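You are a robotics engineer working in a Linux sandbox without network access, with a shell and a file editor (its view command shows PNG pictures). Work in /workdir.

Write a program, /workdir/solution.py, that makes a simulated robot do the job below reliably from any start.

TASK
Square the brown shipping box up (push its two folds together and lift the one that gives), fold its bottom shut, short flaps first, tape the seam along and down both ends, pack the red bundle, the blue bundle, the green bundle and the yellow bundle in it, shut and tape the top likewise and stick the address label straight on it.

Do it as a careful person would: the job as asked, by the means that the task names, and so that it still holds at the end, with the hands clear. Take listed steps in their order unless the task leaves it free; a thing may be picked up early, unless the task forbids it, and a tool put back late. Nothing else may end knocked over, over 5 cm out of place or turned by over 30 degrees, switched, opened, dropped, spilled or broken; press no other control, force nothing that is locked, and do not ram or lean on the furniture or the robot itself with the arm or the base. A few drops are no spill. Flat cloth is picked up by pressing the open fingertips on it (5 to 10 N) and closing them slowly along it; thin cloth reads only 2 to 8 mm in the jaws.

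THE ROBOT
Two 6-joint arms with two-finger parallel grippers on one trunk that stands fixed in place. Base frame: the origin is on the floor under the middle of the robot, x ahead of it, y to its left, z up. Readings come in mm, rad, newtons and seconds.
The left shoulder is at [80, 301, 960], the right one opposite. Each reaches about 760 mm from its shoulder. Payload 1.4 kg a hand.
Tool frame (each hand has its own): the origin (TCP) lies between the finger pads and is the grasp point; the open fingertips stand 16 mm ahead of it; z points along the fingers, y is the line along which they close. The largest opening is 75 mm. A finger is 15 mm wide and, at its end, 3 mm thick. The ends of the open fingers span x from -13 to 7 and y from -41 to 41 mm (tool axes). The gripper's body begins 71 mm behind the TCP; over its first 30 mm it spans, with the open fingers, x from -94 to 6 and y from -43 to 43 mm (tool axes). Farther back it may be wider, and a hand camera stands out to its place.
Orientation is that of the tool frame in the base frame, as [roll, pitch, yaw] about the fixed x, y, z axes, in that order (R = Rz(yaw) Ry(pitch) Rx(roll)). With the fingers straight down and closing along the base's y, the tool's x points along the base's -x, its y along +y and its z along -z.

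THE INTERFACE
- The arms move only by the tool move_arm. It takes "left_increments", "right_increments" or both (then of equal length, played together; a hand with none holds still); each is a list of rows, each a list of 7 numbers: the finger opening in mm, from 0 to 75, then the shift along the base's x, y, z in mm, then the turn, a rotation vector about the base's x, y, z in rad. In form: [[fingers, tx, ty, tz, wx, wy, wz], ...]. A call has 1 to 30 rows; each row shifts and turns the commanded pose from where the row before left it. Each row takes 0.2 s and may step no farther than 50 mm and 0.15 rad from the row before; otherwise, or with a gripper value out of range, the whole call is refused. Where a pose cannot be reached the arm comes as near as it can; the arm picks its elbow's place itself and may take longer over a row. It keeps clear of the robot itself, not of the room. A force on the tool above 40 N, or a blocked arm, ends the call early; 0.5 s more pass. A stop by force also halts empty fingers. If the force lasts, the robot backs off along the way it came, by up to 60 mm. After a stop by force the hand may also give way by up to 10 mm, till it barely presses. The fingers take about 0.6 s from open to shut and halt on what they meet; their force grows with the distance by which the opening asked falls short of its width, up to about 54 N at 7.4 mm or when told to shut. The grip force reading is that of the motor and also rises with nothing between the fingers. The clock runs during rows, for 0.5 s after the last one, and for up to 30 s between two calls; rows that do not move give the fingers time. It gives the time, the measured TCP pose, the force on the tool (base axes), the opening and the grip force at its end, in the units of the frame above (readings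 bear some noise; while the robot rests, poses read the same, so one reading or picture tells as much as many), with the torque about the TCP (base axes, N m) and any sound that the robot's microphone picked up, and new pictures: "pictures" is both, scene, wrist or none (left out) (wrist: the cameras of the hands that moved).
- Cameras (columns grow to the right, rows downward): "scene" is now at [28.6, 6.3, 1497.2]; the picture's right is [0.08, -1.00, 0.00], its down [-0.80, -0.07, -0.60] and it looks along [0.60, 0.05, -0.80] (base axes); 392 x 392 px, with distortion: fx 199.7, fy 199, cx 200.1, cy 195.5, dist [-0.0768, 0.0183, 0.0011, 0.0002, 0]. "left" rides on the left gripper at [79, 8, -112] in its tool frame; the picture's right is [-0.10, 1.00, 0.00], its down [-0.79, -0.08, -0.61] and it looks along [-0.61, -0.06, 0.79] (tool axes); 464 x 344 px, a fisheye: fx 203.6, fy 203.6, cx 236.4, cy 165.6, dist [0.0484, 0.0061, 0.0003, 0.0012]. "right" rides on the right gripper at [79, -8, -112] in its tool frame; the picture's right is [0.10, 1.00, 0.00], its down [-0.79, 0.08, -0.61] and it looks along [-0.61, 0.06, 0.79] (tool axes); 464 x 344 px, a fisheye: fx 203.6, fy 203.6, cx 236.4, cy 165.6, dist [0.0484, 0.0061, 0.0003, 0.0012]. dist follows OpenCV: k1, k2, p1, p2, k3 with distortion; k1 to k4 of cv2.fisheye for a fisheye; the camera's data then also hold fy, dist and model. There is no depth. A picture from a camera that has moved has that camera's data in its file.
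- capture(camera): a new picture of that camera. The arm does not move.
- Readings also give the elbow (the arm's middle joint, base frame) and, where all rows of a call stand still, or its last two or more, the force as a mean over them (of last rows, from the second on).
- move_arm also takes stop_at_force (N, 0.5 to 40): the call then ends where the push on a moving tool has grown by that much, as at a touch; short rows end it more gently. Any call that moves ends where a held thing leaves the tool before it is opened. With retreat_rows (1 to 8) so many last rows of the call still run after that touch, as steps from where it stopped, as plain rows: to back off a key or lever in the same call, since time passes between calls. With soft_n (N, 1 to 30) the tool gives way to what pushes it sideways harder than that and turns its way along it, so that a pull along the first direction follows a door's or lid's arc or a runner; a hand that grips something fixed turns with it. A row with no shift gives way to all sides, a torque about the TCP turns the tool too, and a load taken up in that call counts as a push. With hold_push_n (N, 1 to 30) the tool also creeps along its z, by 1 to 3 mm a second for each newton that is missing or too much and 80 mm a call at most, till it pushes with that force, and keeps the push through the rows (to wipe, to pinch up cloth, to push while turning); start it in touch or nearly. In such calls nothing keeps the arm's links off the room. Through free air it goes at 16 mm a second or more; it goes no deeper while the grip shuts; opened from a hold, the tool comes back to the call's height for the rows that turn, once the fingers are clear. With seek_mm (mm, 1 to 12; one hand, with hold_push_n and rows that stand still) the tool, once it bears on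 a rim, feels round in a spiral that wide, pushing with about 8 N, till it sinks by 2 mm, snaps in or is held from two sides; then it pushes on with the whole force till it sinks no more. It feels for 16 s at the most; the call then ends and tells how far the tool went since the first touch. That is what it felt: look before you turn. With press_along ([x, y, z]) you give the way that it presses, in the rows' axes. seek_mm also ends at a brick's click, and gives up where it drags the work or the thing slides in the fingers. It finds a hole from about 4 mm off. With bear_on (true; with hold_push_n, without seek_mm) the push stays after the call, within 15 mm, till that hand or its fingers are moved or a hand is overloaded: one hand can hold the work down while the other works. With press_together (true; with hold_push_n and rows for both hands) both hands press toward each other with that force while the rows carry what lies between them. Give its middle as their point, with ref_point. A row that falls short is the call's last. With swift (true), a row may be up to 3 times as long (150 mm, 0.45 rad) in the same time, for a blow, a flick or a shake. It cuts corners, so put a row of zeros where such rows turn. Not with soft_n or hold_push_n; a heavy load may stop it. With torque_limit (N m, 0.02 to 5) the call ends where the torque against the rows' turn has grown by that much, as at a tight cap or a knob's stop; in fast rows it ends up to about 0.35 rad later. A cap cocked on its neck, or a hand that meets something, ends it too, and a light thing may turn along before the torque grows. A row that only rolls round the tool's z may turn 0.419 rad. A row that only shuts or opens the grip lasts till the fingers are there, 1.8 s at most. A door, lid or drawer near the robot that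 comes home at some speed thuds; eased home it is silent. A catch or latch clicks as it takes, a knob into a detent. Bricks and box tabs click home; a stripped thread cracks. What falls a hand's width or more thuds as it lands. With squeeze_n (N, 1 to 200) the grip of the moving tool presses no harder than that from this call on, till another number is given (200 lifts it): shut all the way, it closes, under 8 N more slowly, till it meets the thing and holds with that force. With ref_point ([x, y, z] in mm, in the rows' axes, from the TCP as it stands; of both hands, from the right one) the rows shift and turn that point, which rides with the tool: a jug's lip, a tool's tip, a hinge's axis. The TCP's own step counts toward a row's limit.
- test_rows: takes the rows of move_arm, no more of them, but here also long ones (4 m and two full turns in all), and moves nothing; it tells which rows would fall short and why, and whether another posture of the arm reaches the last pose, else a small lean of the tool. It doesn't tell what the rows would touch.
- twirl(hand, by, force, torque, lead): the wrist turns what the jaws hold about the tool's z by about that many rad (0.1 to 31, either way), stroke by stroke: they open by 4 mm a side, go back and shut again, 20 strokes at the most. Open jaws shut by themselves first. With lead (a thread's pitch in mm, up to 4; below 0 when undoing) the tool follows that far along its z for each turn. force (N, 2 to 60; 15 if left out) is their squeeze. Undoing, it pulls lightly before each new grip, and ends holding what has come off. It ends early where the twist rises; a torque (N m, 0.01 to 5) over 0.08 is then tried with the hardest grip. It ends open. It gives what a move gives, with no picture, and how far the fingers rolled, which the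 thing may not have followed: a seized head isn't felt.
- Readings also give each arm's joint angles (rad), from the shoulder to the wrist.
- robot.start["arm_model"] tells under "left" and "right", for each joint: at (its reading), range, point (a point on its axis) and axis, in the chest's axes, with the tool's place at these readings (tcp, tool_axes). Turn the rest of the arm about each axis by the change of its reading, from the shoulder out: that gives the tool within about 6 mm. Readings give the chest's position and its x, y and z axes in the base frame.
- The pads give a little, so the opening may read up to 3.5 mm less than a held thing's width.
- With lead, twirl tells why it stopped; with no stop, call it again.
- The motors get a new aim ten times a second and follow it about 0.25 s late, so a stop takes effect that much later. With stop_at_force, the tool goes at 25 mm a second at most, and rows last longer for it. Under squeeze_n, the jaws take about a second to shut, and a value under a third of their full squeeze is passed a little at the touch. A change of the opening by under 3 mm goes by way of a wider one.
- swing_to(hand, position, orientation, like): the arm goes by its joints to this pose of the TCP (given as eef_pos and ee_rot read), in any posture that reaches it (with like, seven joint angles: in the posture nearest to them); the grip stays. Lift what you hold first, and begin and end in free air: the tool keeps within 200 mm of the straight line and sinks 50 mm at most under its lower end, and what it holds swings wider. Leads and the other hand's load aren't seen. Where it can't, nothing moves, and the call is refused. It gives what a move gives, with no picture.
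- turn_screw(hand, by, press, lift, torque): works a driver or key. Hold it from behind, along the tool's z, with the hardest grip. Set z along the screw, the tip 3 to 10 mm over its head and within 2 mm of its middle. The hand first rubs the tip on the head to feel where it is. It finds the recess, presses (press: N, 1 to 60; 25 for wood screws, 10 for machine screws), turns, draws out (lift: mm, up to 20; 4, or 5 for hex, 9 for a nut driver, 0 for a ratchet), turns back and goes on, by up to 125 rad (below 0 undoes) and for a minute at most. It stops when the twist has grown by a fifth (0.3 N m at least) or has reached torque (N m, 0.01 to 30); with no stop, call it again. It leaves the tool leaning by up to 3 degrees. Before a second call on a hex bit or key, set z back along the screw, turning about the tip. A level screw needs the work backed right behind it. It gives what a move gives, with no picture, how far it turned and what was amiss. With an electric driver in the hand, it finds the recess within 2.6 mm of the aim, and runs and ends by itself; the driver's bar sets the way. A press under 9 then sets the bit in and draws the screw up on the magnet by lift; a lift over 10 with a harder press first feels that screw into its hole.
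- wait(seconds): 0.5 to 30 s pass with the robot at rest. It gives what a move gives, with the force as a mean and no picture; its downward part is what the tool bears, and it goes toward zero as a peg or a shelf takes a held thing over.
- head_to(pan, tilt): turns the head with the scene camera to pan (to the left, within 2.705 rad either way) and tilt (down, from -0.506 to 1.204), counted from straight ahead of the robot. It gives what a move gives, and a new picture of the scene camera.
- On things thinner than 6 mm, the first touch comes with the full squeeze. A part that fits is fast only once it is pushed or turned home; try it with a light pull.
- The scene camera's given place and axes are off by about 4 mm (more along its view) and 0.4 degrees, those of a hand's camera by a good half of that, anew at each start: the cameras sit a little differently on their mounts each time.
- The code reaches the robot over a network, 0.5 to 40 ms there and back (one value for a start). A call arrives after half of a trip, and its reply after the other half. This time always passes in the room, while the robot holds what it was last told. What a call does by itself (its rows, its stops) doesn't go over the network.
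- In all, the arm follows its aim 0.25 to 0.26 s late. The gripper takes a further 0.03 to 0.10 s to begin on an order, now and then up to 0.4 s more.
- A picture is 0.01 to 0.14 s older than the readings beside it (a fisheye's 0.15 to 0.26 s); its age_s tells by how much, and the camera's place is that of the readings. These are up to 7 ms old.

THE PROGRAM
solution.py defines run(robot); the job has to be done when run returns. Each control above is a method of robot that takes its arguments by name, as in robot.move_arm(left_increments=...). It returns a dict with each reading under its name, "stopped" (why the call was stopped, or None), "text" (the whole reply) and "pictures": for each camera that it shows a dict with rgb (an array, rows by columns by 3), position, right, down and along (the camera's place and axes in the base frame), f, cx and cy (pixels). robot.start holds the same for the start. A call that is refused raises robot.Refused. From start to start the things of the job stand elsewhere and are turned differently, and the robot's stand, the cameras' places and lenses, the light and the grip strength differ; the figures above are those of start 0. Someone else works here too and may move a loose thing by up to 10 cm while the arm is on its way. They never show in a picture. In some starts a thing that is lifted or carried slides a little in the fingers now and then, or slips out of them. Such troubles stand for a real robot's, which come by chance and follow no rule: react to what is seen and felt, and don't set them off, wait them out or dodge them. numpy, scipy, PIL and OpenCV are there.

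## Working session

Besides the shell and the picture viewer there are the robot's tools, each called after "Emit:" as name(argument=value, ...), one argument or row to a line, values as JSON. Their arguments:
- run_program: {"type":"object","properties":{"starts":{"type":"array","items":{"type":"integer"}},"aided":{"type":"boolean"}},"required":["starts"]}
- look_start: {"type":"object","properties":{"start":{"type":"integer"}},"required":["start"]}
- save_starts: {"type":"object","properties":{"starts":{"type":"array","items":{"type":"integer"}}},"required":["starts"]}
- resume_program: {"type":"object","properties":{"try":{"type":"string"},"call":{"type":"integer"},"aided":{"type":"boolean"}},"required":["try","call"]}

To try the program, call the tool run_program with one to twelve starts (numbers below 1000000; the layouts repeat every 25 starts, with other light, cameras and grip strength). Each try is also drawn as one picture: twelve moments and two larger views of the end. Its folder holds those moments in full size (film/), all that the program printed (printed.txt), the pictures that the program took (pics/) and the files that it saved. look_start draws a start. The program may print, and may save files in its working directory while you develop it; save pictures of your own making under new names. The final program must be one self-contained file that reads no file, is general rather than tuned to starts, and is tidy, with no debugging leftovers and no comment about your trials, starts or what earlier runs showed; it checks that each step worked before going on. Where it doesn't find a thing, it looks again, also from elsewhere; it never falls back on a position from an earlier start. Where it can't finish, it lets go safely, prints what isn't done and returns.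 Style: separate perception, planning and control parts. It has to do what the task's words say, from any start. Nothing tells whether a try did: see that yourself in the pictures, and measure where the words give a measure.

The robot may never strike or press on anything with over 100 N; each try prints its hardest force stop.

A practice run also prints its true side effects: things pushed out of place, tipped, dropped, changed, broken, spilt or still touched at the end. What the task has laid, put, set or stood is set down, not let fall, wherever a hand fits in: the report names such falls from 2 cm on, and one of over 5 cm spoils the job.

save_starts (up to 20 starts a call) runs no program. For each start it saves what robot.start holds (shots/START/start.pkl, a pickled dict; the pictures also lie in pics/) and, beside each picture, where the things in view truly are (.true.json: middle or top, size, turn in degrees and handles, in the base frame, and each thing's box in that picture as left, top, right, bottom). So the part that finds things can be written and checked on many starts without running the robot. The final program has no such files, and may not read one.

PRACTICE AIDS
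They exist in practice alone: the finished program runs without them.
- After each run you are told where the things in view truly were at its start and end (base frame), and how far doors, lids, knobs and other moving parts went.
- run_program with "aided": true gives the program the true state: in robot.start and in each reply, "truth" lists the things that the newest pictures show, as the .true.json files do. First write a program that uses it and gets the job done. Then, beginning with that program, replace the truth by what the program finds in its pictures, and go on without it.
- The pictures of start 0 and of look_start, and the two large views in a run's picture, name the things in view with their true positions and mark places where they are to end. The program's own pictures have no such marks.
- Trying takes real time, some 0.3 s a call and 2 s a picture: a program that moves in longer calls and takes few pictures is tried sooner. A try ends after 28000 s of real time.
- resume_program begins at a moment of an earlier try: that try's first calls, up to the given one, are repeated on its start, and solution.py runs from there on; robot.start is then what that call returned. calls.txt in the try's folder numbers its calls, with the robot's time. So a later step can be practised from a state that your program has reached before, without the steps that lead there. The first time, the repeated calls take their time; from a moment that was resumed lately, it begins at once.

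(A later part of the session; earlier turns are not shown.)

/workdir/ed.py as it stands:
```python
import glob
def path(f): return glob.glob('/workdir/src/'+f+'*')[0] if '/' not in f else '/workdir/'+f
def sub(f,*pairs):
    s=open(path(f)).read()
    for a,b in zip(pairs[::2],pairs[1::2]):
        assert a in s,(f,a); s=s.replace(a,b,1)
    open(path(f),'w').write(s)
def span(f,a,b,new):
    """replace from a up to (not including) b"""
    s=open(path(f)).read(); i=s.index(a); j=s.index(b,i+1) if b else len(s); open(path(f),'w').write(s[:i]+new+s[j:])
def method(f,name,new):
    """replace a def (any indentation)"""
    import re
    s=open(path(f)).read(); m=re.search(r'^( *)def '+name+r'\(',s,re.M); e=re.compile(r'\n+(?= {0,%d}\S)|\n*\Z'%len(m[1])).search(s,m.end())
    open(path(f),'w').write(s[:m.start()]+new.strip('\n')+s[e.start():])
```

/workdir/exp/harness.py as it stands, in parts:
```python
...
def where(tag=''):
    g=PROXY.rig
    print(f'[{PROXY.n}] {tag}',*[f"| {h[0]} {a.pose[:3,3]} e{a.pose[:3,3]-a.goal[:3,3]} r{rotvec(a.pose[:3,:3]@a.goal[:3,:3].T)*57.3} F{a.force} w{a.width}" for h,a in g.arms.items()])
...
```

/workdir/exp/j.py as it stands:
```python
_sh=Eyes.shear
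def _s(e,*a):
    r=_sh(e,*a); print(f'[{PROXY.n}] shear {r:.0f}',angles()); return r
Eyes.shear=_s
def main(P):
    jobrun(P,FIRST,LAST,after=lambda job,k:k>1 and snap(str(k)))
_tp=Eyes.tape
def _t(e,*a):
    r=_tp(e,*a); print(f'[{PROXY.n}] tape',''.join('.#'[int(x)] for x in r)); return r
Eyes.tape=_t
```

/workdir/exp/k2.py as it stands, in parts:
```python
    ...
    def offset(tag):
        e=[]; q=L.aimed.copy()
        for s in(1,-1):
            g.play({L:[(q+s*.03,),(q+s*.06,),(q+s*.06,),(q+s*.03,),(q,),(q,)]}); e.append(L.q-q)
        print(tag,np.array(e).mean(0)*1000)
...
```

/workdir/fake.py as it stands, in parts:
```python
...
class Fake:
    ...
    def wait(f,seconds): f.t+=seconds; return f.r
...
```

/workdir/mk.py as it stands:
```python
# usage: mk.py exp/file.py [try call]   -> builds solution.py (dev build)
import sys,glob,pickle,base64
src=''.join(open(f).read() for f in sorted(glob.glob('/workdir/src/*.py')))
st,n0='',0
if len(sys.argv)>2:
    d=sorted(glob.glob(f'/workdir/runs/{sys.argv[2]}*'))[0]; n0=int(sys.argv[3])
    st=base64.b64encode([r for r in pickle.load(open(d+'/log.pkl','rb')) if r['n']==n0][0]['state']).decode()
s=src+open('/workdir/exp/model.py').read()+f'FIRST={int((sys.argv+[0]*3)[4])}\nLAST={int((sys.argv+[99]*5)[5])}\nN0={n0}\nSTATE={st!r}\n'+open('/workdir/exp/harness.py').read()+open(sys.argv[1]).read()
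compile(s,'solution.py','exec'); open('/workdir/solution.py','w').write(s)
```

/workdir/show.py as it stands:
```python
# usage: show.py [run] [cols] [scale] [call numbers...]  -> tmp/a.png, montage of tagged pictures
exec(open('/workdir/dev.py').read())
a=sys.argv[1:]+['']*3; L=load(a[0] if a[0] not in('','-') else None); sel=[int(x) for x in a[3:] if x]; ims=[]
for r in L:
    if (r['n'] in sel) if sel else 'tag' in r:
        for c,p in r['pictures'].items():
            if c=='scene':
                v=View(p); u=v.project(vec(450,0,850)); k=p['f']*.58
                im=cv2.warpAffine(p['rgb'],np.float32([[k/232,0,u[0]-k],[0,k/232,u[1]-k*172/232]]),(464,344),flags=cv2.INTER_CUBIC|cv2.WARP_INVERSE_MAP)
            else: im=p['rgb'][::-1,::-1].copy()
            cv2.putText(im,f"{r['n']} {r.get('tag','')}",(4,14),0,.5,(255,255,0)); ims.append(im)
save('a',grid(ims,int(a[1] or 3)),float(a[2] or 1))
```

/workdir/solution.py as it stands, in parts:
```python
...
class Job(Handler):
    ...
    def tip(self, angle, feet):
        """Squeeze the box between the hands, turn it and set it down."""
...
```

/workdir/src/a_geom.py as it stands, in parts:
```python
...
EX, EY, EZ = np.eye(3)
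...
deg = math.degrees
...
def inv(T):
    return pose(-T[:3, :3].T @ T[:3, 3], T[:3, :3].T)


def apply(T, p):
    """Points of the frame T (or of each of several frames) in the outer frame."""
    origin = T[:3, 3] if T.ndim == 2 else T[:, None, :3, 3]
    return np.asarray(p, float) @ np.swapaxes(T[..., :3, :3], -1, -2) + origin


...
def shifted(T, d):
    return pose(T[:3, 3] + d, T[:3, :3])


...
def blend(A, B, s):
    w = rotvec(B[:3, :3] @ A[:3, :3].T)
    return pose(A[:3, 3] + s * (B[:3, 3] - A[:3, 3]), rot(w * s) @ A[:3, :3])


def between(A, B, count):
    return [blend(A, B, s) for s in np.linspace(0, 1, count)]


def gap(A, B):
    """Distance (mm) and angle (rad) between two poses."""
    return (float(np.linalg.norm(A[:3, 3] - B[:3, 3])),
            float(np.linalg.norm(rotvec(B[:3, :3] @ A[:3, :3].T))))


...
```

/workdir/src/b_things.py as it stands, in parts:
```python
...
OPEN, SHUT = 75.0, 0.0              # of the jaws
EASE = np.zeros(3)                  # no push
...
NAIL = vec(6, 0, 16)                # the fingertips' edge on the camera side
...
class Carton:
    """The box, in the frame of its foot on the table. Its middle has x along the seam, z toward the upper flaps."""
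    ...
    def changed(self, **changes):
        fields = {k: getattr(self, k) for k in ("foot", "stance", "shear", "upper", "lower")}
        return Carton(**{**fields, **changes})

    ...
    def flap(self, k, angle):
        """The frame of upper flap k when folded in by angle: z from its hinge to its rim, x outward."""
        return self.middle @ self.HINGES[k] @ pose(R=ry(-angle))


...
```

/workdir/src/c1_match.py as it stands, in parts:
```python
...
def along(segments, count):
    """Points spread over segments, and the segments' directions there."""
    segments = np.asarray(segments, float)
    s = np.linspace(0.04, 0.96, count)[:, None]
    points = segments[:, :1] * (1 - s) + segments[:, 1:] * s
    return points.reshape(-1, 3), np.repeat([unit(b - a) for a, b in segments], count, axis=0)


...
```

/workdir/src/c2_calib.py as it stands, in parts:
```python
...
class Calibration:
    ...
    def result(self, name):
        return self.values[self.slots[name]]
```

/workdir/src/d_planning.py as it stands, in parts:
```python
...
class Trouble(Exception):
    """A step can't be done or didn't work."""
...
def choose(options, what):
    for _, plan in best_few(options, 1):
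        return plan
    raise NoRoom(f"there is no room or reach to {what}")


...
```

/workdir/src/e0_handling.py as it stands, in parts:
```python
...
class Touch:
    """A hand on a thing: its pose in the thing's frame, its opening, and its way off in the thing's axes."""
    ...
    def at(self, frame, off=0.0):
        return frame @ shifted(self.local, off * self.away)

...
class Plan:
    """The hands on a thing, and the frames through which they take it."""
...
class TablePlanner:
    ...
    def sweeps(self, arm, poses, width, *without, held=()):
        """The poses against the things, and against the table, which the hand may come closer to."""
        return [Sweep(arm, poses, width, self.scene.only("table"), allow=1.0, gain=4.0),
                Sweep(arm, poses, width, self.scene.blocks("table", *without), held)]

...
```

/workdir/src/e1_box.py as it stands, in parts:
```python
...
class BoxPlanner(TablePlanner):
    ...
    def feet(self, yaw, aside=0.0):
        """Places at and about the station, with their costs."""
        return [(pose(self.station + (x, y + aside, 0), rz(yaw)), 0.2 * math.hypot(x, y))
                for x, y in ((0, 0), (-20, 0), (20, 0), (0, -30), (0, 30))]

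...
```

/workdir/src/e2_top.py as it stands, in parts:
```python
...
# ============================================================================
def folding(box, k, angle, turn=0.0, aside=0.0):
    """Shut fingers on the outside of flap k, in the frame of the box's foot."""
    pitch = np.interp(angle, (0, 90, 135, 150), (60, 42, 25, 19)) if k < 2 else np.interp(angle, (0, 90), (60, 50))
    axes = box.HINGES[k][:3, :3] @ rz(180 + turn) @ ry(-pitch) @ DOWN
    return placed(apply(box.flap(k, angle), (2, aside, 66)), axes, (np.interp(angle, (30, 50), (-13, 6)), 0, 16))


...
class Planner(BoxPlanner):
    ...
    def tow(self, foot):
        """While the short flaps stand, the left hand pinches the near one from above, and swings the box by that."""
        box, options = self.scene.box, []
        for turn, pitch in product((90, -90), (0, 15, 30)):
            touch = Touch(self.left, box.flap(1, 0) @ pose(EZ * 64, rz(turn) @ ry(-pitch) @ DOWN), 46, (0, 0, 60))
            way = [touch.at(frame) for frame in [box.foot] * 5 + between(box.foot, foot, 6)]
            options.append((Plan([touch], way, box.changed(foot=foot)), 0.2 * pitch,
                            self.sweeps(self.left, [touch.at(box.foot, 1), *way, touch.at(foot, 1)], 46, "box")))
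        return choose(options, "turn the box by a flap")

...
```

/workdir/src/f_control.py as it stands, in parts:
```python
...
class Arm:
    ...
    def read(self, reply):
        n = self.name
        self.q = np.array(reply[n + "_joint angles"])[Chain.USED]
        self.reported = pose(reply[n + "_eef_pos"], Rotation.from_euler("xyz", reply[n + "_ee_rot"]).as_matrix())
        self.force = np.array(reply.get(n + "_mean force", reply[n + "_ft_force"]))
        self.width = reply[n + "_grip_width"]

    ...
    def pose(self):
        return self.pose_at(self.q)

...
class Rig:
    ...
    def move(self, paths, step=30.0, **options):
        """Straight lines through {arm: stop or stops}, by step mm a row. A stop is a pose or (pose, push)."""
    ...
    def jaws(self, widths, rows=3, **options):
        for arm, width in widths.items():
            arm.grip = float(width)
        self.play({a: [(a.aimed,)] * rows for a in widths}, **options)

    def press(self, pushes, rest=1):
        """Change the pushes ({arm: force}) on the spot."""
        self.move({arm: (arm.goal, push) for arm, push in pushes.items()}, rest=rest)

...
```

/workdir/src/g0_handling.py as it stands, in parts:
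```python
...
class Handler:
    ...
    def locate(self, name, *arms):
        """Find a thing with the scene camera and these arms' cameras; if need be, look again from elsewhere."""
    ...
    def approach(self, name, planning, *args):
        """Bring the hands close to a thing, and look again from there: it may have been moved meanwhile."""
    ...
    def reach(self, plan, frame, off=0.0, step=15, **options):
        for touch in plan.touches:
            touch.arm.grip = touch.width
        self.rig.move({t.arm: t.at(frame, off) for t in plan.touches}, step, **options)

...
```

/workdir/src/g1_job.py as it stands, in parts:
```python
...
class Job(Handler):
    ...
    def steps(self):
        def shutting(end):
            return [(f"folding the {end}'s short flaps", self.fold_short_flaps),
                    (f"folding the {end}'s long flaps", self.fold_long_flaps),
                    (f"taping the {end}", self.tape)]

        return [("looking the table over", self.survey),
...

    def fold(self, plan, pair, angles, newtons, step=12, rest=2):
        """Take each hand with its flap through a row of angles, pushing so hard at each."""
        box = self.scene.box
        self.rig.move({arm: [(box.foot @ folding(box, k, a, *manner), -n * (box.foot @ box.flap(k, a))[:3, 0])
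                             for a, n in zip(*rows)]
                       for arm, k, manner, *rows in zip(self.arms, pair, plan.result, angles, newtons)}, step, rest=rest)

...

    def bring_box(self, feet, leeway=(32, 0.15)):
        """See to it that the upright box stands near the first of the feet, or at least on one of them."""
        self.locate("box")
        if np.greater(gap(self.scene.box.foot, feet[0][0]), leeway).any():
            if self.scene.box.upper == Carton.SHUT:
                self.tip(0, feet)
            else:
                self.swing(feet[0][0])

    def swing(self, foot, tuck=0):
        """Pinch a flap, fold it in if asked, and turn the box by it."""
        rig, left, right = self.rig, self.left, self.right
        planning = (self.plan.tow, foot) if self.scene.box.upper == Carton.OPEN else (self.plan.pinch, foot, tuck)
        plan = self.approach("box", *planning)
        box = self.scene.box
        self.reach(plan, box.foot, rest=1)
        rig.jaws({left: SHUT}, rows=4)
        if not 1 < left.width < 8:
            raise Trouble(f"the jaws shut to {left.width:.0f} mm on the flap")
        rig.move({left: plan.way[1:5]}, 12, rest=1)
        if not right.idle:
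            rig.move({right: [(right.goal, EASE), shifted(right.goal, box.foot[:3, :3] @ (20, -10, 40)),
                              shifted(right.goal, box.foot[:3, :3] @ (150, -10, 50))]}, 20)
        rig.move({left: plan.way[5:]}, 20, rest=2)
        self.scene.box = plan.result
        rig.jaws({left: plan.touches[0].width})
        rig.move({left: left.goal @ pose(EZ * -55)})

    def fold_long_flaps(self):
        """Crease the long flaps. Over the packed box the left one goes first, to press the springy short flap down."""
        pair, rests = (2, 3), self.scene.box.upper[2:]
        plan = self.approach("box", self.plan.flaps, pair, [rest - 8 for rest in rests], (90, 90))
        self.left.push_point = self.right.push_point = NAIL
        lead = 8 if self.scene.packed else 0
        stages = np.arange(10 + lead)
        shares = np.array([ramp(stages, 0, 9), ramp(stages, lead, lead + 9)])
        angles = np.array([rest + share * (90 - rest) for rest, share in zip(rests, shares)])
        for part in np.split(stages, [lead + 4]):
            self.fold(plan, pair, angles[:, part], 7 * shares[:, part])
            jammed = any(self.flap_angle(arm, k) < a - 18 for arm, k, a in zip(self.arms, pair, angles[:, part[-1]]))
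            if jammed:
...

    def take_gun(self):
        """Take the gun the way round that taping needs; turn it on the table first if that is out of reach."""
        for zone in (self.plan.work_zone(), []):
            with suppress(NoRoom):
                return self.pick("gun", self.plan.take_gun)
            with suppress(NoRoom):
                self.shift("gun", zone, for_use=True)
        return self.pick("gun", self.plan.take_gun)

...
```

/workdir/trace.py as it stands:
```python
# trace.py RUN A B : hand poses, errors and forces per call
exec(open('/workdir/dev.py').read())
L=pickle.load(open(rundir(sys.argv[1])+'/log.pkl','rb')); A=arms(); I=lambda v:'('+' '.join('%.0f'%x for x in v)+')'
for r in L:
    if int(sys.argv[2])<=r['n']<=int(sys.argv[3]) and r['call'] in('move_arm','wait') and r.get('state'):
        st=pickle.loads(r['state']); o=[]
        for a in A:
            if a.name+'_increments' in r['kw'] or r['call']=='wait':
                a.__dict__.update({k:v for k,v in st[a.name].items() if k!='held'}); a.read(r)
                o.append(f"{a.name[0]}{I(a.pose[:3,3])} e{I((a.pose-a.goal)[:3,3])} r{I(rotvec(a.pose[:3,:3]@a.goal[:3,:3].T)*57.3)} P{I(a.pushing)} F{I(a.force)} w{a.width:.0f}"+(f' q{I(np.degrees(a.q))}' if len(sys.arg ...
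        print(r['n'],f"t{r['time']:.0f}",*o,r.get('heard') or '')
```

```bash
cd /workdir && cp -r src bak/src_051
python3 - <<'E'
exec(open('/workdir/ed.py').read())
method('e2','flaps','''
    def flaps(self, jobs):
        """Hands fold flaps in: {arm: (flap, start angle, end angle)}. The result is each one's flap, turn and offset."""
        box = self.scene.box

        def options(arm, k, start, end):
            for turn in (0, 15, 28, 38):
                manner = (k, turn * arm.side, (-32, 0, 0, 25)[k])
                touch = Touch(arm, folding(box, start, *manner), SHUT, box.flap(k, start)[:3, 0] * 25)
                poses = [box.foot @ folding(box, a, *manner) for a in np.linspace(start, end, 6)]
                yield (touch, manner), 0.2 * abs(turn - 15 * (k > 1)), self.sweeps(
                    arm, [touch.at(box.foot, 1), *poses], SHUT, "box")

        chosen = [choose(options(arm, *job), "fold the flaps") for arm, job in jobs.items()]
        return Plan([touch for touch, _ in chosen], result={touch.arm: manner for touch, manner in chosen})
''')
sub('e2','def folding(box, k, angle, turn=0.0, aside=0.0):','def folding(box, angle, k, turn, aside):',
'for frame in [box.foot] * 5 + between(box.foot, foot, 6)]','for frame in [box.foot] * 5 + between(box.foot, foot, 6) + [foot]]')
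sub('g1','''            return [(f"folding the {end}'s short flaps", self.fold_short_flaps),
                    (f"folding the {end}'s long flaps", self.fold_long_flaps),
                    (f"taping the {end}", self.tape)]
''','''            return [(f"folding the {end} shut", self.fold_flaps), (f"taping the {end}", self.tape)]
''')
span('g1','    def fold(self','    def take_gun','''    def bring_box(self, feet, leeway=(32, 0.15)):
        """See to it that the upright box stands near the first of the feet, or at least on one of them."""
        self.locate("box")
        if np.greater(gap(self.scene.box.foot, feet[0][0]), leeway).any():
            if self.scene.box.upper == Carton.SHUT:
                self.tip(0, feet)
            else:
                self.unpinch(self.swing(feet[0][0]))

    def swing(self, foot, tuck=0):
        """Pinch a flap, fold it in if asked, and turn the box by it."""
        rig, left, right = self.rig, self.left, self.right
        planning = (self.plan.tow, foot) if self.scene.box.upper == Carton.OPEN else (self.plan.pinch, foot, tuck)
        plan = self.approach("box", *planning)
        box = self.scene.box
        self.reach(plan, box.foot, rest=1)
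        rig.jaws({left: SHUT}, rows=4)
        if not 1 < left.width < 8:
            raise Trouble(f"the jaws shut to {left.width:.0f} mm on the flap")
        self.scene.box = plan.result.changed(foot=blend(box.foot, foot, 0.5))
        rig.move({left: plan.way[1:5]}, 12, rest=1)
        if not right.idle:
            rig.move({right: [(right.goal, EASE), shifted(right.goal, box.foot[:3, :3] @ (20, -10, 40)),
                              shifted(right.goal, box.foot[:3, :3] @ (150, -10, 50))]}, 20)
        rig.move({left: plan.way[5:-1]}, 20, rest=2)
        self.scene.box = plan.result
        return plan

    def unpinch(self, plan):
        self.rig.move({self.left: (plan.way[-1], EASE)}, 20, rest=1)
        self.rig.jaws({self.left: plan.touches[0].width})
        self.rig.move({self.left: self.left.goal @ pose(EZ * -55)})

    def fold(self, manners, strokes, step=12, rest=2):
        """Take hands with their flaps through angles, pushing so hard at each: {arm: (angles, newtons)}."""
        box, paths = self.scene.box, {}
        for arm, manner in manners.items():
            arm.push_point = NAIL
            paths[arm] = [(box.foot @ folding(box, a, *manner), -n * (box.foot @ box.flap(manner[0], a))[:3, 0])
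                          for a, n in np.broadcast(*strokes[arm])]
        self.rig.move(paths, step, rest=rest)

    def flap_angle(self, arm, k):
        """How far a flap is folded in, going by the fingertips on it."""
        out, _, up = apply(inv(self.scene.box.foot @ self.scene.box.flap(k, 0)) @ arm.pose, NAIL)
        return deg(math.atan2(-out, up))

    def note_flap(self, k, angle):
        upper = self.scene.box.upper
        self.scene.box = self.scene.box.changed(upper=(*upper[:k], angle, *upper[k + 1:]))

    def fold_flaps(self):
        """A long flap jams on a short one that springs up, so one hand keeps those down all along."""
        left, right, pinch = self.left, self.right, None
        if self.scene.box.upper[3] < 45:
            self.fold_short_flaps()
            pinch = self.swing(self.plan.feet(-25)[0][0], tuck=62)
            self.rig.press({left: -3 * EZ})
        manners = self.fold_long_flap(right, 3)
        if pinch:
            self.unpinch(pinch)
        manners.update(self.fold_long_flap(left, 2))
        self.rig.wait(4)
        self.fold(manners, dict.fromkeys(self.arms, (range(80, 20, -10), (2, 1, 0, 0, 0, 0))), 15, 0)
        self.scene.box = self.scene.box.changed(upper=Carton.AJAR)

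    def fold_short_flaps(self):
        """Crease the short flaps as far as the contents allow. The right hand stays on its flap."""
        left, right = self.arms
        self.bring_box(self.plan.feet(-80), (40, 0.2))
        limit, firmly = (103, 7) if self.scene.packed else (152, 3.5)
        jobs = {right: (0, -8, limit)} if self.scene.box.upper[2] else {left: (1, -8, 152), right: (0, -8, limit)}
        manners = self.approach("box", self.plan.flaps, jobs).result
        for k in (0, 1):
            self.note_flap(k, 88)
        angles = np.arange(2, 153, 10)
        newtons = np.interp(angles, (0, 55), (0, 3.5))
        self.fold(manners, {left: (angles, newtons),
                            right: (np.minimum(angles, limit), np.where(angles > limit, firmly, newtons))})
        self.rig.wait(4)
        short = [arm for arm, (k, *_) in jobs.items() if self.flap_angle(arm, k) < (88, 132)[k]]
        angles = np.arange(140, 50, -12)
        self.fold(manners, {left: (angles, 0), right: (np.clip(angles, 100, limit), firmly / 2)}, 15, 0)
        if short:
            raise Trouble(f"the {short[0].name} short flap doesn't fold far enough")

    def fold_long_flap(self, arm, k):
        """Fold a long flap shut and stay on it."""
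        rest = self.scene.box.upper[k]
        manners = self.approach("box", self.plan.flaps, {arm: (k, rest - 8, 90)}).result
        for shares in np.split(np.linspace(0, 1, 10), [4]):
            angles = rest + shares * (90 - rest)
            self.fold(manners, {arm: (angles, 7 * shares)})
            if abs(self.flap_angle(arm, k) - angles[-1]) > 20:
                self.fold(manners, {arm: (np.linspace(angles[-1], rest - 8, 5), 0)}, 15)
                raise Trouble(f"the {arm.name} long flap jams")
        self.note_flap(k, Carton.AJAR[k])
        return manners

''')
E
cat fake.py; cat fk.sh; cat brief.py
```

```text
# planning check with an ideal robot and ideal eyes: fake.py LAYOUTS...
exec(open('/workdir/dev.py').read())
import time,traceback
class Fake:
    Refused=RuntimeError
    def __init__(f): s=f.start=start(0); f.r=dict(s); f.C=chains(); f.m={h:np.array(s[h+'_joint angles'])[Chain.USED] for h in HANDS}; f.t=0
    def wait(f,seconds): f.t+=seconds; return f.r
    def head_to(f,**k): return f.r
    def move_arm(f,**k):
        for h,a in f.rig.arms.items():
            f.r[h+'_joint angles']=list(np.insert(a.aimed,2,0)); w=a.grip; S=f.rig.scene
            if w==0:
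                n=a.thing or min(S.places,key=lambda n:gap(S.places[n],a.goal)[0])
                w=Handler.GRIPPED[n][0] if n in Handler.GRIPPED and (a.thing or gap(S.places[n],a.goal)[0]<70) else 2.6
            f.r[h+'_grip_width']=w
        f.t+=.5+.2*max(len(k.get(h+'_increments',[])) for h in HANDS); f.r.update(text='',stopped=None,heard='rip snap'); return f.r
def jitter(S,seed):
    R=np.random.default_rng(seed)
    for n in NAMES:
        old=S.frame(n)
        for _ in range(30):
            d=R.uniform(-1,1,3)*((45,45,90) if n in BUNDLES else (25,25,8)); S.put(n,nudged(old,*d))
            P=apply(S.frame(n),footprint(S.parts(n)))
            if clearance(P,0,S.blocks(n,'table'))>12 and (S.only('table')[0].distance(P*(1,1,0)+(0,0,735))<0).all() and np.hypot(*(S.frame(n)[:2,3]-(60,300 if n in BUNDLES else -300)))<700: break
        else: S.put(n,old)
def rich(x):
    if isinstance(x,dict):
        d={k:rich(v) for k,v in x.items() if k!='__class'}
        if '__class' not in x: return d
        c=globals()[x['__class']]; o=c.__new__(c); o.__dict__.update(d); return o
    return type(x)(rich(v) for v in x) if isinstance(x,(list,tuple)) else x
def restore(job,run,call):
    L=[r for r in load(run) if r['n']<=call]; st=rich(pickle.loads(L[-1]['state']))
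    for a in job.arms: a.__dict__.update(st[a.name])
    job.rig.head_mount=st['head']; job.scene.__dict__.update(st['scene']); job.__dict__.update(st['job']); return L
def go(i,seed=0,show=None,at=None):
    S=layout(i); f=Fake(); job=Job(f); f.rig=job.rig
    if seed: jitter(S,seed*100+i)
    job.scene.__dict__.update(S.__dict__); job.gun_home=S.places['gun']; sc=job.scene
    R=np.random.default_rng(i+seed*100)
    for a in job.arms: a.offsets=np.radians([.4,.4,.6,2.5,1,3])*R.normal(size=6); a.shift=R.normal(size=3)*(8,3,3)
    job.views=lambda *a,**k:[]; job.eyes.find=lambda n,v,*a,**k:sc.knows(n); log=[]
    def shear(v,g): sc.box=g[-1].raised(90) if g[-1].shear>60 else g[-1]; return sc.box.shear
    job.eyes.shear=shear; exec(open('/workdir/fake_eyes.py').read(),globals(),locals())
    for m in('pick','drag'):
        def w(n,*a,_f=getattr(job,m),_m=m,**k): r=_f(n,*a,**k); log.append(_m[0]+':'+n[:3]); return r
        setattr(job,m,w)
    play=job.rig.play; warn={}
    def checked(tracks,*a,**k):
        st=[x for x in traceback.extract_stack() if 'src/' in x.filename]; n=max(map(len,tracks.values()))
        if st[-1].name!='travel':
            Q={a:np.array([tracks[a][min(i,len(tracks[a])-1)][0] if a in tracks else a.aimed for i in range(n)])[::-3] for a in job.arms}
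            w={'apart':arms_apart(job.left,Q[job.left],job.right,Q[job.right]).min()}
            for a in tracks:
                p,r=a.outline(Q[a]); w[a.name[0]+'slack']=deg(a.chain.slack(Q[a]).min())-1; w[a.name[0]+'body']=arm_clearance(a,Q[a],[]).min()-5
                for nm in sc.places:
                    if nm!='table' and gap(sc.places[nm],a.goal)[0]>110: w[a.name[0]+nm]=clearance(p,r,sc.only(nm)).min()
            g=[x for x in st if 'src/g' in x.filename]; g=[x for x in g if 'g1' in x.filename][-1:]+g[-1:]
            for key,v in w.items():
                if v<0: key=f'{g[0].name}{g[0].lineno}.{g[1].name}:{key}'; warn[key]=min(warn.get(key,0),round(v))
        return play(tracks,*a,**k) if False else play(tracks,**k)
    job.rig.play=checked
    job.rig.view=lambda *a,**k:None
    job.park(*job.arms); t0=time.process_time(); res='ok'; ims=[topview(sc,f'{i}/{seed}')]
    first,last=int(os.environ.get('FROM',1)),int(os.environ.get('TO',99)); ck=lambda k:f'/workdir/tmp/ck/{i}_{seed}_{k}.pkl'
    while first>1 and not os.path.exists(ck(first)): first-=1
    if first>1:
        A,s,j,f.r,f.t=pickle.load(open(ck(first),'rb')); sc.__dict__.update(s); job.__dict__.update(j)
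        for a,d in zip(job.arms,A): a.__dict__.update(d)
    if at: restore(job,at[0],int(at[1])); first=int(at[2]); i=at[0]; f.move_arm()
    for k,(what,step,*args) in enumerate(job.steps()):
        if first<=k<=last:
            pickle.dump(([a.__dict__ for a in job.arms],sc.__dict__,{k:v for k,v in job.__dict__.items() if not callable(v) and k not in('rig','left','right','scene','eyes','plan','arms')},{k:v for k,v in f.r.items() if k!='pictures'},f.t),open(ck(k),'wb'))
            try: step(*args)
            except Trouble as e:
                res=f'FAIL {k} {what}: {e} @'+'<'.join(x.name+str(x.lineno) for x in traceback.extract_tb(e.__traceback__)[:0:-1] if 'src/g' in x.filename)+f' box{sc.box.foot[:2,3].round()} {sc.box.yaw:.0f}'
                if 'room or reach' in str(e) and os.environ.get('WHY'):
                    for opts in FAILED[-int(os.environ['WHY']):]:
                        rank=sorted(((min(min(s.reach(),s.room()) for s in sw),n) for n,(_,_,sw) in enumerate(opts[:300])),reverse=True)
                        for v,n in rank[:2]:
                            m,s=min(enumerate(opts[n][2]),key=lambda s:min(s[1].reach(),s[1].room())); res+=f'\n    {s.arm.name} opt{n} sweep{m} {v:.0f} '+culprit(s,sc)
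                    res+='\n   '
                if 'free way' in str(e):
                    arm,a,b,o,op=ROUTES[-1]
                    for q in(a,b): res+=f'\n    {arm.name} {arm.pose_at(q)[:3,3].round()} q{np.degrees(q).round()} '+culprit(Sweep(arm,[arm.pose_at(q)],None,[],None),sc)+(f' apart {arms_apart(arm,q[None],o,op[None])}' if o else '')
                break
            if show==k: ims.append(topview(sc,what))
    print(f'{i}/{seed}',res,*log,warn or '',f't={f.t:.0f} cpu={time.process_time()-t0:.0f}',flush=True)
    if res!='ok': ims.append(topview(sc,'FAIL',dots=[a.outline(a.aimed)[0] for a in job.arms]))
    return job,(ims if len(ims)>1 else [])
FAILED=[]; _bf=best_few; os.makedirs('/workdir/tmp/ck',exist_ok=True)
_rt=route; ROUTES=[]
def route(arm,a,b,blocks,other=None,op=None):
    r=_rt(arm,a,b,blocks,other,op)
    if r is None: ROUTES.append((arm,a,b,other,op))
    return r
def best_few(o,*a):
    o=list(o); r=_bf(o,*a)
    if not r: FAILED.append(o); del FAILED[:-10]
    return r
def one(a): return go(0,at=a.split(':'))[1] if ':' in a else go(*map(int,a.split('/')),show=int(os.environ.get('SHOW',-1)))[1]
if __name__=='__main__':
    import multiprocessing as mp
    ims=sum(mp.Pool(2).map(one,sys.argv[1:],1),[])
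    if ims: save('a',grid(ims[-16:],4),.85)
# compact fake: only failures and unusual warnings
cd /workdir; python3 fake.py "$@" 2>&1 | sed "s/ [pd]:[a-z]*//g; s/'fold[0-9]*.fold:apart': -[1-4],\? \?//; s/'[a-z_0-9.]*:.slack': -1,\? \?//g" | grep -v "ok \({}\)\? t=" | tail -${T:-30}
# brief.py [run] [tail]: step calls, troubles and the last lines of each try
import sys,glob,re,os
n=sys.argv[1] if len(sys.argv)>1 and sys.argv[1]!='-' else sorted(os.listdir('/workdir/runs'))[-1][:3]; tail=int(sys.argv[2]) if len(sys.argv)>2 else 8
for d in sorted(glob.glob(f'/workdir/runs/{n}*')):
    L=[re.sub(r' +',' ',l.rstrip()).replace('[ ','[').replace(' ]',']') for l in open(d+'/out.txt')]
    print('##',d.split('/')[-1],' '.join(m[1]+'@'+m[2] for l in L for m in [re.match(r'== (\d+).*\[(\d+)\]',l)] if m))
    tb=[m[1] for l in L for m in [re.search(r'File "solution.py", line \d+, in (\S+)',l)] if m][4:]
    i=next((k for k,l in enumerate(L) if l.startswith('Traceback')),None)
    if i is not None: L=L[:i]+['>'.join(tb)]+L[-2:]
    L=[l for l in L if 'heard: rip' not in l and '! stopped' not in l and 'see1' not in l and 'stops so far' not in l]; last=''
    for k,l in enumerate(L):
        m=re.search(r'\[(\d+)\]',l); last=m[0] if m else last
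        if k>=len(L)-tail or re.search(r'^Trying|^Not |^Giv|^NOTE|\] ! (?!heard: snap)|tape .*(#\.|\.#)|moved([4-9]\d|\d\d\d)',l): print(('' if m else last)+l[:190])
```

```bash
cd /workdir && python3 - <<'E'
exec(open('/workdir/ed.py').read())
sub('g1','        if not right.idle:\n','        if tuck:\n')
import glob,os
for f in glob.glob('tmp/ck/*.pkl'):
    if int(f[:-4].split('_')[-1])>4: os.remove(f)
E
time FROM=4 sh fk.sh 0 2 3 4 5 6 7 8 9 10 11 12 13 14 | cut -c1-330
```

```text
real	4m17.487s
user	8m5.471s
sys	0m5.911s
```

```bash
cd /workdir && sed -i 's/^TRIES=2/TRIES=3/' exp/harness.py && python3 mk.py exp/j.py
```

```text
(no output)
```

Emit:
run_program(
  starts=[7,10,5],
  aided=true,
)

```text
start 7: the program ran to its end; ended at 777 s after 490 calls; force stops 0; side effects: none; picture: runs/052_start7/film.png
truly, at the start (base frame, mm): red bundle middle [385.0, 399.0, 757.0], turned 132.0 degrees; brown shipping box inside top [335.0, 173.0, 828.0], turned -95.0 degrees; blue bundle middle [354.0, 515.0, 757.0], turned 179.0 degrees; green bundle middle [553.0, 409.0, 757.0], turned 147.0 degrees; yellow bundle middle [568.0, 540.0, 757.0], turned -28.0 degrees; address label middle [324.0, -383.0, 815.0], turned -86.0 degrees; brown shipping box back bottom flap middle [270.0, 8.0, 752.0], turned to 0.0 degrees (shut 90.0, open 0.0); brown shipping box back wall middle [363.0, -1.0, 752.0], turned to 178.0 degrees (shut 90.0, open 0.0); brown shipping box front bottom flap middle [286.0, 177.0, 742.0], turned to 0.0 degrees (shut 90.0, open 0.0); brown shipping box left bottom flap middle [293.0, 212.0, 749.0], turned to 0.0 degrees (shut 90.0, open 0.0); brown shipping box back top flap middle [456.0, -10.0, 752.0],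 turned to 0.0 degrees (shut 90.0, open 0.0); brown shipping box left wall middle [383.0, 203.0, 749.0], turned to 2.0 degrees (shut 90.0, open 0.0); brown shipping box front top flap middle [473.0, 160.0, 742.0], turned to 0.0 degrees (shut 90.0, open 0.0); brown shipping box left top flap middle [472.0, 195.0, 749.0], turned to 0.0 degrees (shut 90.0, open 0.0); blue tape gun middle [402.0, -191.0, 769.0], turned -9.0 degrees
truly, at the end (base frame, mm): brown shipping box middle [409.0, 215.0, 792.0], turned 144.0 degrees; red bundle middle [509.0, 300.0, 764.0], turned 147.0 degrees; blue bundle middle [466.0, 240.0, 764.0], turned 147.0 degrees; green bundle middle [523.0, 291.0, 798.0], turned 146.0 degrees; yellow bundle middle [482.0, 229.0, 798.0], turned -34.0 degrees; address label middle [324.0, -383.0, 815.0], turned -86.0 degrees; label feeder middle [350.0, -381.0, 777.0], turned -86.0 degrees; brown shipping box right wall middle [359.0, 359.0, 792.0], turned to 87.9 degrees (shut 90.0, open 0.0); brown shipping box right top flap middle [394.0, 335.0, 840.0], turned to 88.6 degrees (shut 90.0, open 0.0); brown shipping box back top flap middle [489.0, 337.0, 876.0], turned to 40.3 degrees (shut 90.0, open 0.0); brown shipping box right bottom flap middle [394.0, 335.0, 745.0], turned to 89.7 degrees (shut 90.0, open 0.0); blue tape gun middle [509.0, -398.0, 769.0], turned -97.0 degrees; brown shipping box front top flap middle [410.0, 216.0, 886.0], turned to 1.4 degrees (shut 90.0, open 0.0); brown shipping box back wall middle [506.0, 359.0, 792.0], turned to 92.1 degrees (shut 90.0, open 0.0)
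truly, parts that move: brown shipping box back bottom flap turns from 90 (shut) to 0 (open) degrees: 0 at the start, -1.5 to 90.3 on the way, 90 at the end; brown shipping box back wall turns from 90 (shut) to 0 (open) degrees: 178 at the start, 45 to 178 on the way, 92.1 at the end; brown shipping box front bottom flap turns from 90 (shut) to 0 (open) degrees: 0 at the start, -1.4 to 90.3 on the way, 90 at the end; brown shipping box left bottom flap turns from 90 (shut) to 0 (open) degrees: 0 at the start, 0 to 152.3 on the way, 89.7 at the end; brown shipping box back top flap turns from 90 (shut) to 0 (open) degrees: 0 at the start, -1 to 88.8 on the way, 40.3 at the end; brown shipping box left wall turns from 90 (shut) to 0 (open) degrees: 2 at the start, 2 to 135 on the way, 87.9 at the end; brown shipping box front top flap turns from 90 (shut) to 0 (open) degrees: 0 at the start, -2.7 to 7.4 on the way, 1.4 at the end; brown shipping box left top flap turns from 90 (shut) to 0 (open) degrees: 0 at the start, 0 to 105.2 on the way, 85.5 at the end

start 10: the program ran to its end; ended at 786 s after 487 calls; force stops 0; side effects: none; picture: runs/052_start10/film.png
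truly, at the start (base frame, mm): brown shipping box middle [461.0, 156.0, 742.0], turned -91.0 degrees; red bundle middle [490.0, 344.0, 757.0], turned -180.0 degrees; brown shipping box inside top [417.0, 156.0, 828.0], turned -91.0 degrees; blue bundle middle [501.0, 522.0, 757.0], turned 48.0 degrees; green bundle middle [676.0, 424.0, 757.0], turned -177.0 degrees; yellow bundle middle [659.0, 504.0, 757.0], turned 171.0 degrees; address label middle [416.0, -378.0, 815.0], turned -126.0 degrees; brown shipping box back bottom flap middle [365.0, -13.0, 752.0], turned to 0.0 degrees (shut 90.0, open 0.0); brown shipping box front bottom flap middle [367.0, 157.0, 742.0], turned to 0.0 degrees (shut 90.0, open 0.0); brown shipping box back wall middle [459.0, -14.0, 752.0], turned to 178.0 degrees (shut 90.0, open 0.0); brown shipping box left bottom flap middle [372.0, 192.0, 749.0], turned to 0.0 degrees (shut 90.0, open 0.0); brown shipping box left wall middle [462.0, 191.0, 749.0], turned to 2.0 degrees (shut 90.0, open 0.0); brown shipping box back top flap middle [553.0, -15.0, 752.0], turned to 0.0 degrees (shut 90.0, open 0.0); brown shipping box front top flap middle [555.0, 155.0, 742.0], turned to 0.0 degrees (shut 90.0, open 0.0); brown shipping box left top flap middle [552.0, 190.0, 749.0], turned to 0.0 degrees (shut 90.0, open 0.0); blue tape gun middle [538.0, -222.0, 769.0], turned -1.0 degrees
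truly, at the end (base frame, mm): brown shipping box middle [389.0, 12.0, 792.0], turned 157.0 degrees; red bundle middle [474.0, 119.0, 764.0], turned 157.0 degrees; brown shipping box inside top [423.0, 92.0, 748.0], turned 157.0 degrees; blue bundle middle [451.0, 47.0, 764.0], turned -21.0 degrees; green bundle middle [492.0, 111.0, 798.0], turned 156.0 degrees; yellow bundle middle [454.0, 47.0, 798.0], turned 159.0 degrees; address label middle [416.0, -378.0, 815.0], turned -126.0 degrees; brown shipping box right top flap middle [332.0, 129.0, 877.0], turned to 29.7 degrees (shut 90.0, open 0.0); brown shipping box right wall middle [313.0, 138.0, 792.0], turned to 91.8 degrees (shut 90.0, open 0.0); brown shipping box front top flap middle [389.0, 12.0, 886.0], turned to -0.1 degrees (shut 90.0, open 0.0); brown shipping box back top flap middle [461.0, 169.0, 886.0], turned to 1.1 degrees (shut 90.0, open 0.0); brown shipping box right bottom flap middle [352.0, 120.0, 746.0], turned to 89.8 degrees (shut 90.0, open 0.0); brown shipping box back wall middle [462.0, 170.0, 792.0], turned to 88.2 degrees (shut 90.0, open 0.0); brown shipping box front bottom flap middle [406.0, 52.0, 742.0], turned to 90.1 degrees (shut 90.0, open 0.0); brown shipping box back bottom flap middle [445.0, 130.0, 742.0], turned to 90.0 degrees (shut 90.0, open 0.0); brown shipping box left top flap middle [537.0, 43.0, 882.0], turned to 0.3 degrees (shut 90.0, open 0.0)
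truly, parts that move: brown shipping box back bottom flap turns from 90 (shut) to 0 (open) degrees: 0 at the start, -1.5 to 90.3 on the way, 90 at the end; brown shipping box front bottom flap turns from 90 (shut) to 0 (open) degrees: 0 at the start, -1.5 to 90.3 on the way, 90.1 at the end; brown shipping box back wall turns from 90 (shut) to 0 (open) degrees: 178 at the start, 45 to 178 on the way, 88.2 at the end; brown shipping box left bottom flap turns from 90 (shut) to 0 (open) degrees: 0 at the start, 0 to 157 on the way, 89.8 at the end; brown shipping box left wall turns from 90 (shut) to 0 (open) degrees: 2 at the start, 2 to 135 on the way, 91.8 at the end; brown shipping box back top flap turns from 90 (shut) to 0 (open) degrees: 0 at the start, 0 to 3.3 on the way, 1.1 at the end; brown shipping box front top flap turns from 90 (shut) to 0 (open) degrees: 0 at the start, -1 to 6.9 on the way, -0.1 at the end; brown shipping box left top flap turns from 90 (shut) to 0 (open) degrees: 0 at the start, 0 to 0.3 on the way, 0.3 at the end

start 5: the program ran to its end; ended at 897 s after 580 calls; force stops 0; side effects: ct back top is still touched; ct gun is still touched; picture: runs/052_start5/film.png
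truly, at the start (base frame, mm): brown shipping box middle [344.0, 127.0, 742.0], turned -87.0 degrees; red bundle middle [381.0, 363.0, 757.0], turned 18.0 degrees; brown shipping box inside top [300.0, 124.0, 828.0], turned -87.0 degrees; blue bundle middle [339.0, 519.0, 757.0], turned 68.0 degrees; green bundle middle [563.0, 322.0, 757.0], turned -127.0 degrees; yellow bundle middle [517.0, 492.0, 757.0], turned -91.0 degrees; address label middle [290.0, -396.0, 815.0], turned -84.0 degrees; label feeder middle [316.0, -393.0, 777.0], turned -84.0 degrees; blue tape gun middle [421.0, -229.0, 769.0], turned 7.0 degrees; brown shipping box right bottom flap middle [266.0, -83.0, 745.0], turned to -0.0 degrees (shut 90.0, open 0.0); brown shipping box right wall middle [356.0, -78.0, 745.0], turned to 2.0 degrees (shut 90.0, open 0.0); brown shipping box left wall middle [343.0, 162.0, 749.0], turned to 2.0 degrees (shut 90.0, open 0.0); brown shipping box left bottom flap middle [253.0, 157.0, 749.0], turned to 0.0 degrees (shut 90.0, open 0.0); brown shipping box back bottom flap middle [260.0, -48.0, 752.0], turned to 0.0 degrees (shut 90.0, open 0.0); brown shipping box back wall middle [354.0, -43.0, 752.0], turned to 178.0 degrees (shut 90.0, open 0.0); brown shipping box left top flap middle [432.0, 167.0, 749.0], turned to 0.0 degrees (shut 90.0, open 0.0)
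truly, at the end (base frame, mm): brown shipping box middle [407.0, -57.0, 792.0], turned 156.0 degrees; red bundle middle [500.0, 44.0, 764.0], turned -26.0 degrees; blue bundle middle [461.0, -21.0, 764.0], turned -26.0 degrees; green bundle middle [507.0, 41.0, 798.0], turned 155.0 degrees; yellow bundle middle [475.0, -28.0, 798.0], turned 153.0 degrees; address label middle [290.0, -396.0, 815.0], turned -84.0 degrees; brown shipping box right top flap middle [372.0, 54.0, 839.0], turned to 90.0 degrees (shut 90.0, open 0.0); brown shipping box right wall middle [333.0, 72.0, 792.0], turned to 89.9 degrees (shut 90.0, open 0.0); blue tape gun middle [609.0, -40.0, 952.0], turned 3.0 degrees; brown shipping box back top flap middle [461.0, 62.0, 843.0], turned to 90.3 degrees (shut 90.0, open 0.0); brown shipping box right bottom flap middle [372.0, 54.0, 745.0], turned to 89.7 degrees (shut 90.0, open 0.0); brown shipping box front top flap middle [408.0, -57.0, 886.0], turned to 0.3 degrees (shut 90.0, open 0.0); brown shipping box back wall middle [479.0, 101.0, 792.0], turned to 90.1 degrees (shut 90.0, open 0.0); brown shipping box back bottom flap middle [461.0, 62.0, 742.0], turned to 90.0 degrees (shut 90.0, open 0.0); brown shipping box front bottom flap middle [425.0, -18.0, 742.0], turned to 90.0 degrees (shut 90.0, open 0.0); brown shipping box left top flap middle [515.0, -11.0, 839.0], turned to 90.0 degrees (shut 90.0, open 0.0)
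truly, parts that move: brown shipping box right bottom flap turns from 90 (shut) to 0 (open) degrees: -0 at the start, -0 to 151.6 on the way, 89.7 at the end; brown shipping box right wall turns from 90 (shut) to 0 (open) degrees: 2 at the start, 2 to 135 on the way, 89.9 at the end; brown shipping box left wall turns from 90 (shut) to 0 (open) degrees: 2 at the start, 2 to 135 on the way, 89.9 at the end; brown shipping box left bottom flap turns from 90 (shut) to 0 (open) degrees: 0 at the start, 0 to 150 on the way, 89.7 at the end; brown shipping box back bottom flap turns from 90 (shut) to 0 (open) degrees: 0 at the start, -1.5 to 90.3 on the way, 90 at the end; brown shipping box back wall turns from 90 (shut) to 0 (open) degrees: 178 at the start, 45 to 178 on the way, 90.1 at the end; brown shipping box left top flap turns from 90 (shut) to 0 (open) degrees: 0 at the start, 0 to 105.2 on the way, 90 at the end; brown shipping box front bottom flap turns from 90 (shut) to 0 (open) degrees: 0 at the start, -1.5 to 90.3 on the way, 90 at the end
```

```bash
cd /workdir && python3 brief.py - 14
```

```text
## 052_start10 0@0 1@24 2@82 3@103 4@118 5@157 6@275 7@308 8@350 9@376 10@402 11@458
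[221]Trying again: the tape doesn't cover the whole seam.
[402] t=678.4 9: kbf=90 ktf=1 kw=88 box[389.0, 12.0, 792.0] yaw157.0 tilt90 ftf=-0 ltf=0 lw=92 rbf=90 rtf=17 rw=92
== 10 packing the yellow bundle [402] t=678
[408] see2 yellow [661 504] -12 moved6 err[2 0 -3]
[408]Trying again: the left arm can't reach [602. 516. 838.].
[416] see2 yellow [660 504] -11 moved5 err[1 0 -2]
[416]Trying again: the left arm can't reach [615. 513. 786.].
[438] see2 yellow [542 486] -8 moved9 err[8 1 -1]
[458] t=745.9 10: ktf=1 kw=88 box[389.0, 12.0, 792.0] yaw157.0 tilt90 fbf=90 ftf=-0 lbf=90 ltf=0 lw=92 rtf=30 rw=92
== 11 folding the top shut [458] t=746
[458]Trying again: the jaws shut to 0 mm on the flap.
[458]Trying again: the jaws shut to 0 mm on the flap.
[458]fold_flaps>fold_short_flaps>bring_box>swing
[458]<run_path>.Trouble: the jaws shut to 0 mm on the flap
[458]END call 487 real 978 cpu 63
## 052_start5 0@0 1@25 2@101 3@123 4@137 5@180 6@244 7@302 8@347 9@373 10@400 11@427 12@479
[427] t=643.9 10: ktf=-0 kw=90 box[395.0, 10.0, 792.0] yaw155.0 tilt90 fbf=90 ftf=-0 lbf=90 ltf=0 lw=90 rtf=-1 rw=90
== 11 folding the top shut [427] t=644
[479] t=732.6 11: kbf=90 ktf=50 kw=90 box[448.0, 45.0, 792.0] yaw163.0 tilt90 fbf=90 ftf=1 ltf=87 lw=90 rtf=87 rw=90
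== 12 taping the top [479] t=733
[482] tape ..........................
[482]Trying again: the jaws shut to 0 mm on the flap.
[496] tape ..........................
[514] see2 gun [514 -306] -99 moved1 err[-9 0 1]
[514]Trying again: the tape doesn't take hold on the box's end.
[552] tape ..........................
[557] see2 gun [589 -294] -70 moved3 err[-10 2 1]
[557]tape>start_strip
[557]<run_path>.Trouble: the tape doesn't take hold on the box's end
[557]END call 580 real 1181 cpu 67
## 052_start7 0@0 1@25 2@89 3@129 4@159 5@202 6@266 7@300 8@343 9@366 10@391 11@416 12@471
[103]Trying again: the robot stopped a move (stopped in row 16 (right hand): the arm was blocked (hand on something outside); the commanded pose is now the measured one).
[129]Trying again: the box didn't turn with the hands.
[205] tape ...........#..............
[416] t=667.7 10: ktf=1 kw=92 box[390.0, 4.0, 792.0] yaw154.0 tilt90 fbf=90 ftf=-0 lbf=90 ltf=1 lw=88 rtf=-1 rw=88
== 11 folding the top shut [416] t=668
 [427] ! left hand out of reach, approached as far as the arm can: row 1 (row 1: the arm can't take that pose from this posture; short by 0.0 mm and 0.052 rad)
[427]Trying again: the robot stopped a move (out of reach).
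[471] t=762.6 11: kbf=90 ktf=49 kw=92 box[458.0, 36.0, 792.0] yaw166.0 tilt90 fbf=90 ftf=2 ltf=86 lw=88 rbf=90 rtf=89 rw=88
== 12 taping the top [471] t=763
[474] tape ..........................
[474]Trying again: there is no room or reach to turn the box by a flap.
[481] tape ..........................
[481]Trying again: there is no room or reach to turn the box by a flap.
[488] tape ..........................
[488]tape>bring_box>swing>approach>pinch>choose
[488]<run_path>.NoRoom: there is no room or reach to turn the box by a flap
[488]END call 490 real 969 cpu 56
```

```bash
cd /workdir && python3 trace.py 052_start5 156 180 | cut -c1-150; echo;  python3 trace.py 052_start5 456 479 | cut -c1-150; python3 show.py 052_start5 3 1 459 460 461 462 463 464 465 466 467 468 469 470 471 472 473 474 475 479
```

```text
156 t238 l(466 130 953) e(-3 -1 -3) r(-1 2 -0) P(0 0 0) F(-1 0 3) w3 
157 t240 r(427 -192 983) e(3 0 2) r(-0 -1 -1) P(0 0 0) F(-4 -1 -2) w0 
158 t244 l(359 99 961) e(3 -0 4) r(-1 -1 0) P(0 0 0) F(-1 3 2) w3 
159 t245 l(358 102 956) e(2 3 -1) r(0 0 1) P(0 0 -3) F(-0 2 2) w3 
161 t248 r(404 -105 983) e(0 -3 -3) r(-1 0 0) P(0 0 0) F(4 -1 1) w0 
163 t248 r(407 -104 986) e(2 -2 -1) r(-0 -0 -0) P(0 0 0) F(2 -0 1) w0 
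164 t249 r(406 -102 986) e(1 0 -0) r(-0 -0 -0) P(0 0 0) F(2 -1 -0) w0 
165 t251 r(431 -42 991) e(0 -1 7) r(0 -1 -0) P(1 2 -1) F(-5 -6 1) w0 
166 t254 r(451 4 966) e(-1 3 22) r(2 -1 1) P(0 0 -7) F(-5 -5 12) w0 
167 t256 l(364 128 973) e(1 14 -3) r(2 -0 4) P(0 0 0) F(-0 2 -0) w3 
168 t257 l(365 118 975) e(1 3 -1) r(1 0 1) P(0 0 0) F(0 0 -3) w33 
169 t258 l(316 118 1000) e(4 -6 6) r(-2 -1 -1) P(0 0 0) F(2 -1 1) w33 
172 t263 l(476 152 992) e(-1 2 -5) r(1 1 0) P(0 0 0) F(5 1 2) w0 
174 t264 l(471 148 995) e(-1 1 -2) r(0 0 -0) P(0 0 0) F(5 1 1) w0 
175 t264 l(473 147 996) e(1 -0 -1) r(0 0 0) P(0 0 0) F(4 1 0) w0 
176 t267 l(461 98 980) e(1 4 -2) r(1 0 1) P(-0 -1 -2) F(4 2 2) w0 
177 t269 l(457 84 939) e(0 4 -6) r(2 0 1) P(-0 -0 -7) F(1 0 7) w0 
178 t273 l(457 85 938) e(0 4 -7) r(2 0 1) P(-0 -0 -7) F(0 0 6) w0 r(450 2 943) e(-1 0 -2) r(-1 1 -1) P(0 0 -7) F(0 -0 6) w0 
179 t276 l(467 126 986) e(2 1 2) r(0 -1 0) P(0 0 0) F(-1 -1 0) w0 r(444 -26 982) e(-1 -0 -2) r(-0 0 -0) P(0 0 0) F(3 1 0) w0 

456 t689 l(503 135 905) e(-2 -3 1) r(-0 0 0) P(0 0 0) F(0 1 2) w2 
457 t694 l(449 126 871) e(-3 -2 -1) r(-1 3 -1) P(0 0 0) F(-1 1 7) w3 
458 t697 r(439 -193 900) e(3 1 3) r(-0 -1 -1) P(0 0 0) F(-4 1 0) w0 
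459 t700 l(359 89 875) e(3 -11 2) r(-2 1 -3) P(0 0 0) F(-2 2 2) w3 
460 t701 l(359 89 874) e(3 -10 2) r(-2 1 -2) P(0 0 -3) F(0 1 5) w3 
462 t704 r(381 -124 901) e(-2 -3 -1) r(-1 -0 0) P(0 0 0) F(4 -0 0) w0 
464 t705 r(383 -123 903) e(0 -2 1) r(-0 -0 -0) P(0 0 0) F(3 0 -0) w0 
465 t706 r(382 -122 904) e(-0 -0 1) r(0 -0 -0) P(0 0 0) F(3 0 -1) w0 
466 t708 r(416 -67 902) e(4 -6 2) r(-1 -1 -1) P(1 2 -1) F(-5 -7 3) w0 
467 t710 r(424 -43 849) e(-12 -22 -12) r(-3 4 -2) P(0 0 -7) F(-9 -12 12) w0 
468 t712 l(364 135 893) e(1 21 1) r(2 -1 5) P(0 0 0) F(2 -0 -0) w3 
469 t713 l(362 126 889) e(-1 11 -3) r(1 0 2) P(0 0 0) F(1 0 -2) w34 
470 t714 l(318 113 921) e(4 -4 5) r(-1 -1 -1) P(0 0 0) F(2 -2 0) w34 
472 t720 l(471 163 912) e(0 1 -1) r(0 1 0) P(0 0 0) F(5 2 -0) w0 
474 t722 l(464 164 913) e(1 1 0) r(0 1 -0) P(0 0 0) F(4 2 -1) w0 
475 t724 l(451 120 895) e(-2 10 -3) r(2 1 1) P(-0 -1 -2) F(3 4 1) w0 
476 t726 l(448 104 856) e(-2 8 -5) r(2 1 1) P(-0 -0 -7) F(0 1 6) w0 
477 t730 l(448 105 854) e(-1 8 -7) r(2 1 1) P(-0 -0 -7) F(0 1 6) w0 r(420 -40 832) e(-16 -18 -29) r(-5 6 -2) P(0 0 -7) F(-1 -3 3) w0 
478 t733 l(463 144 901) e(5 2 1) r(1 -0 1) P(0 0 0) F(-4 0 -2) w0 r(443 -14 893) e(-3 -3 -7) r(-1 1 -0) P(0 0 0) F(4 3 -1) w0 
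```

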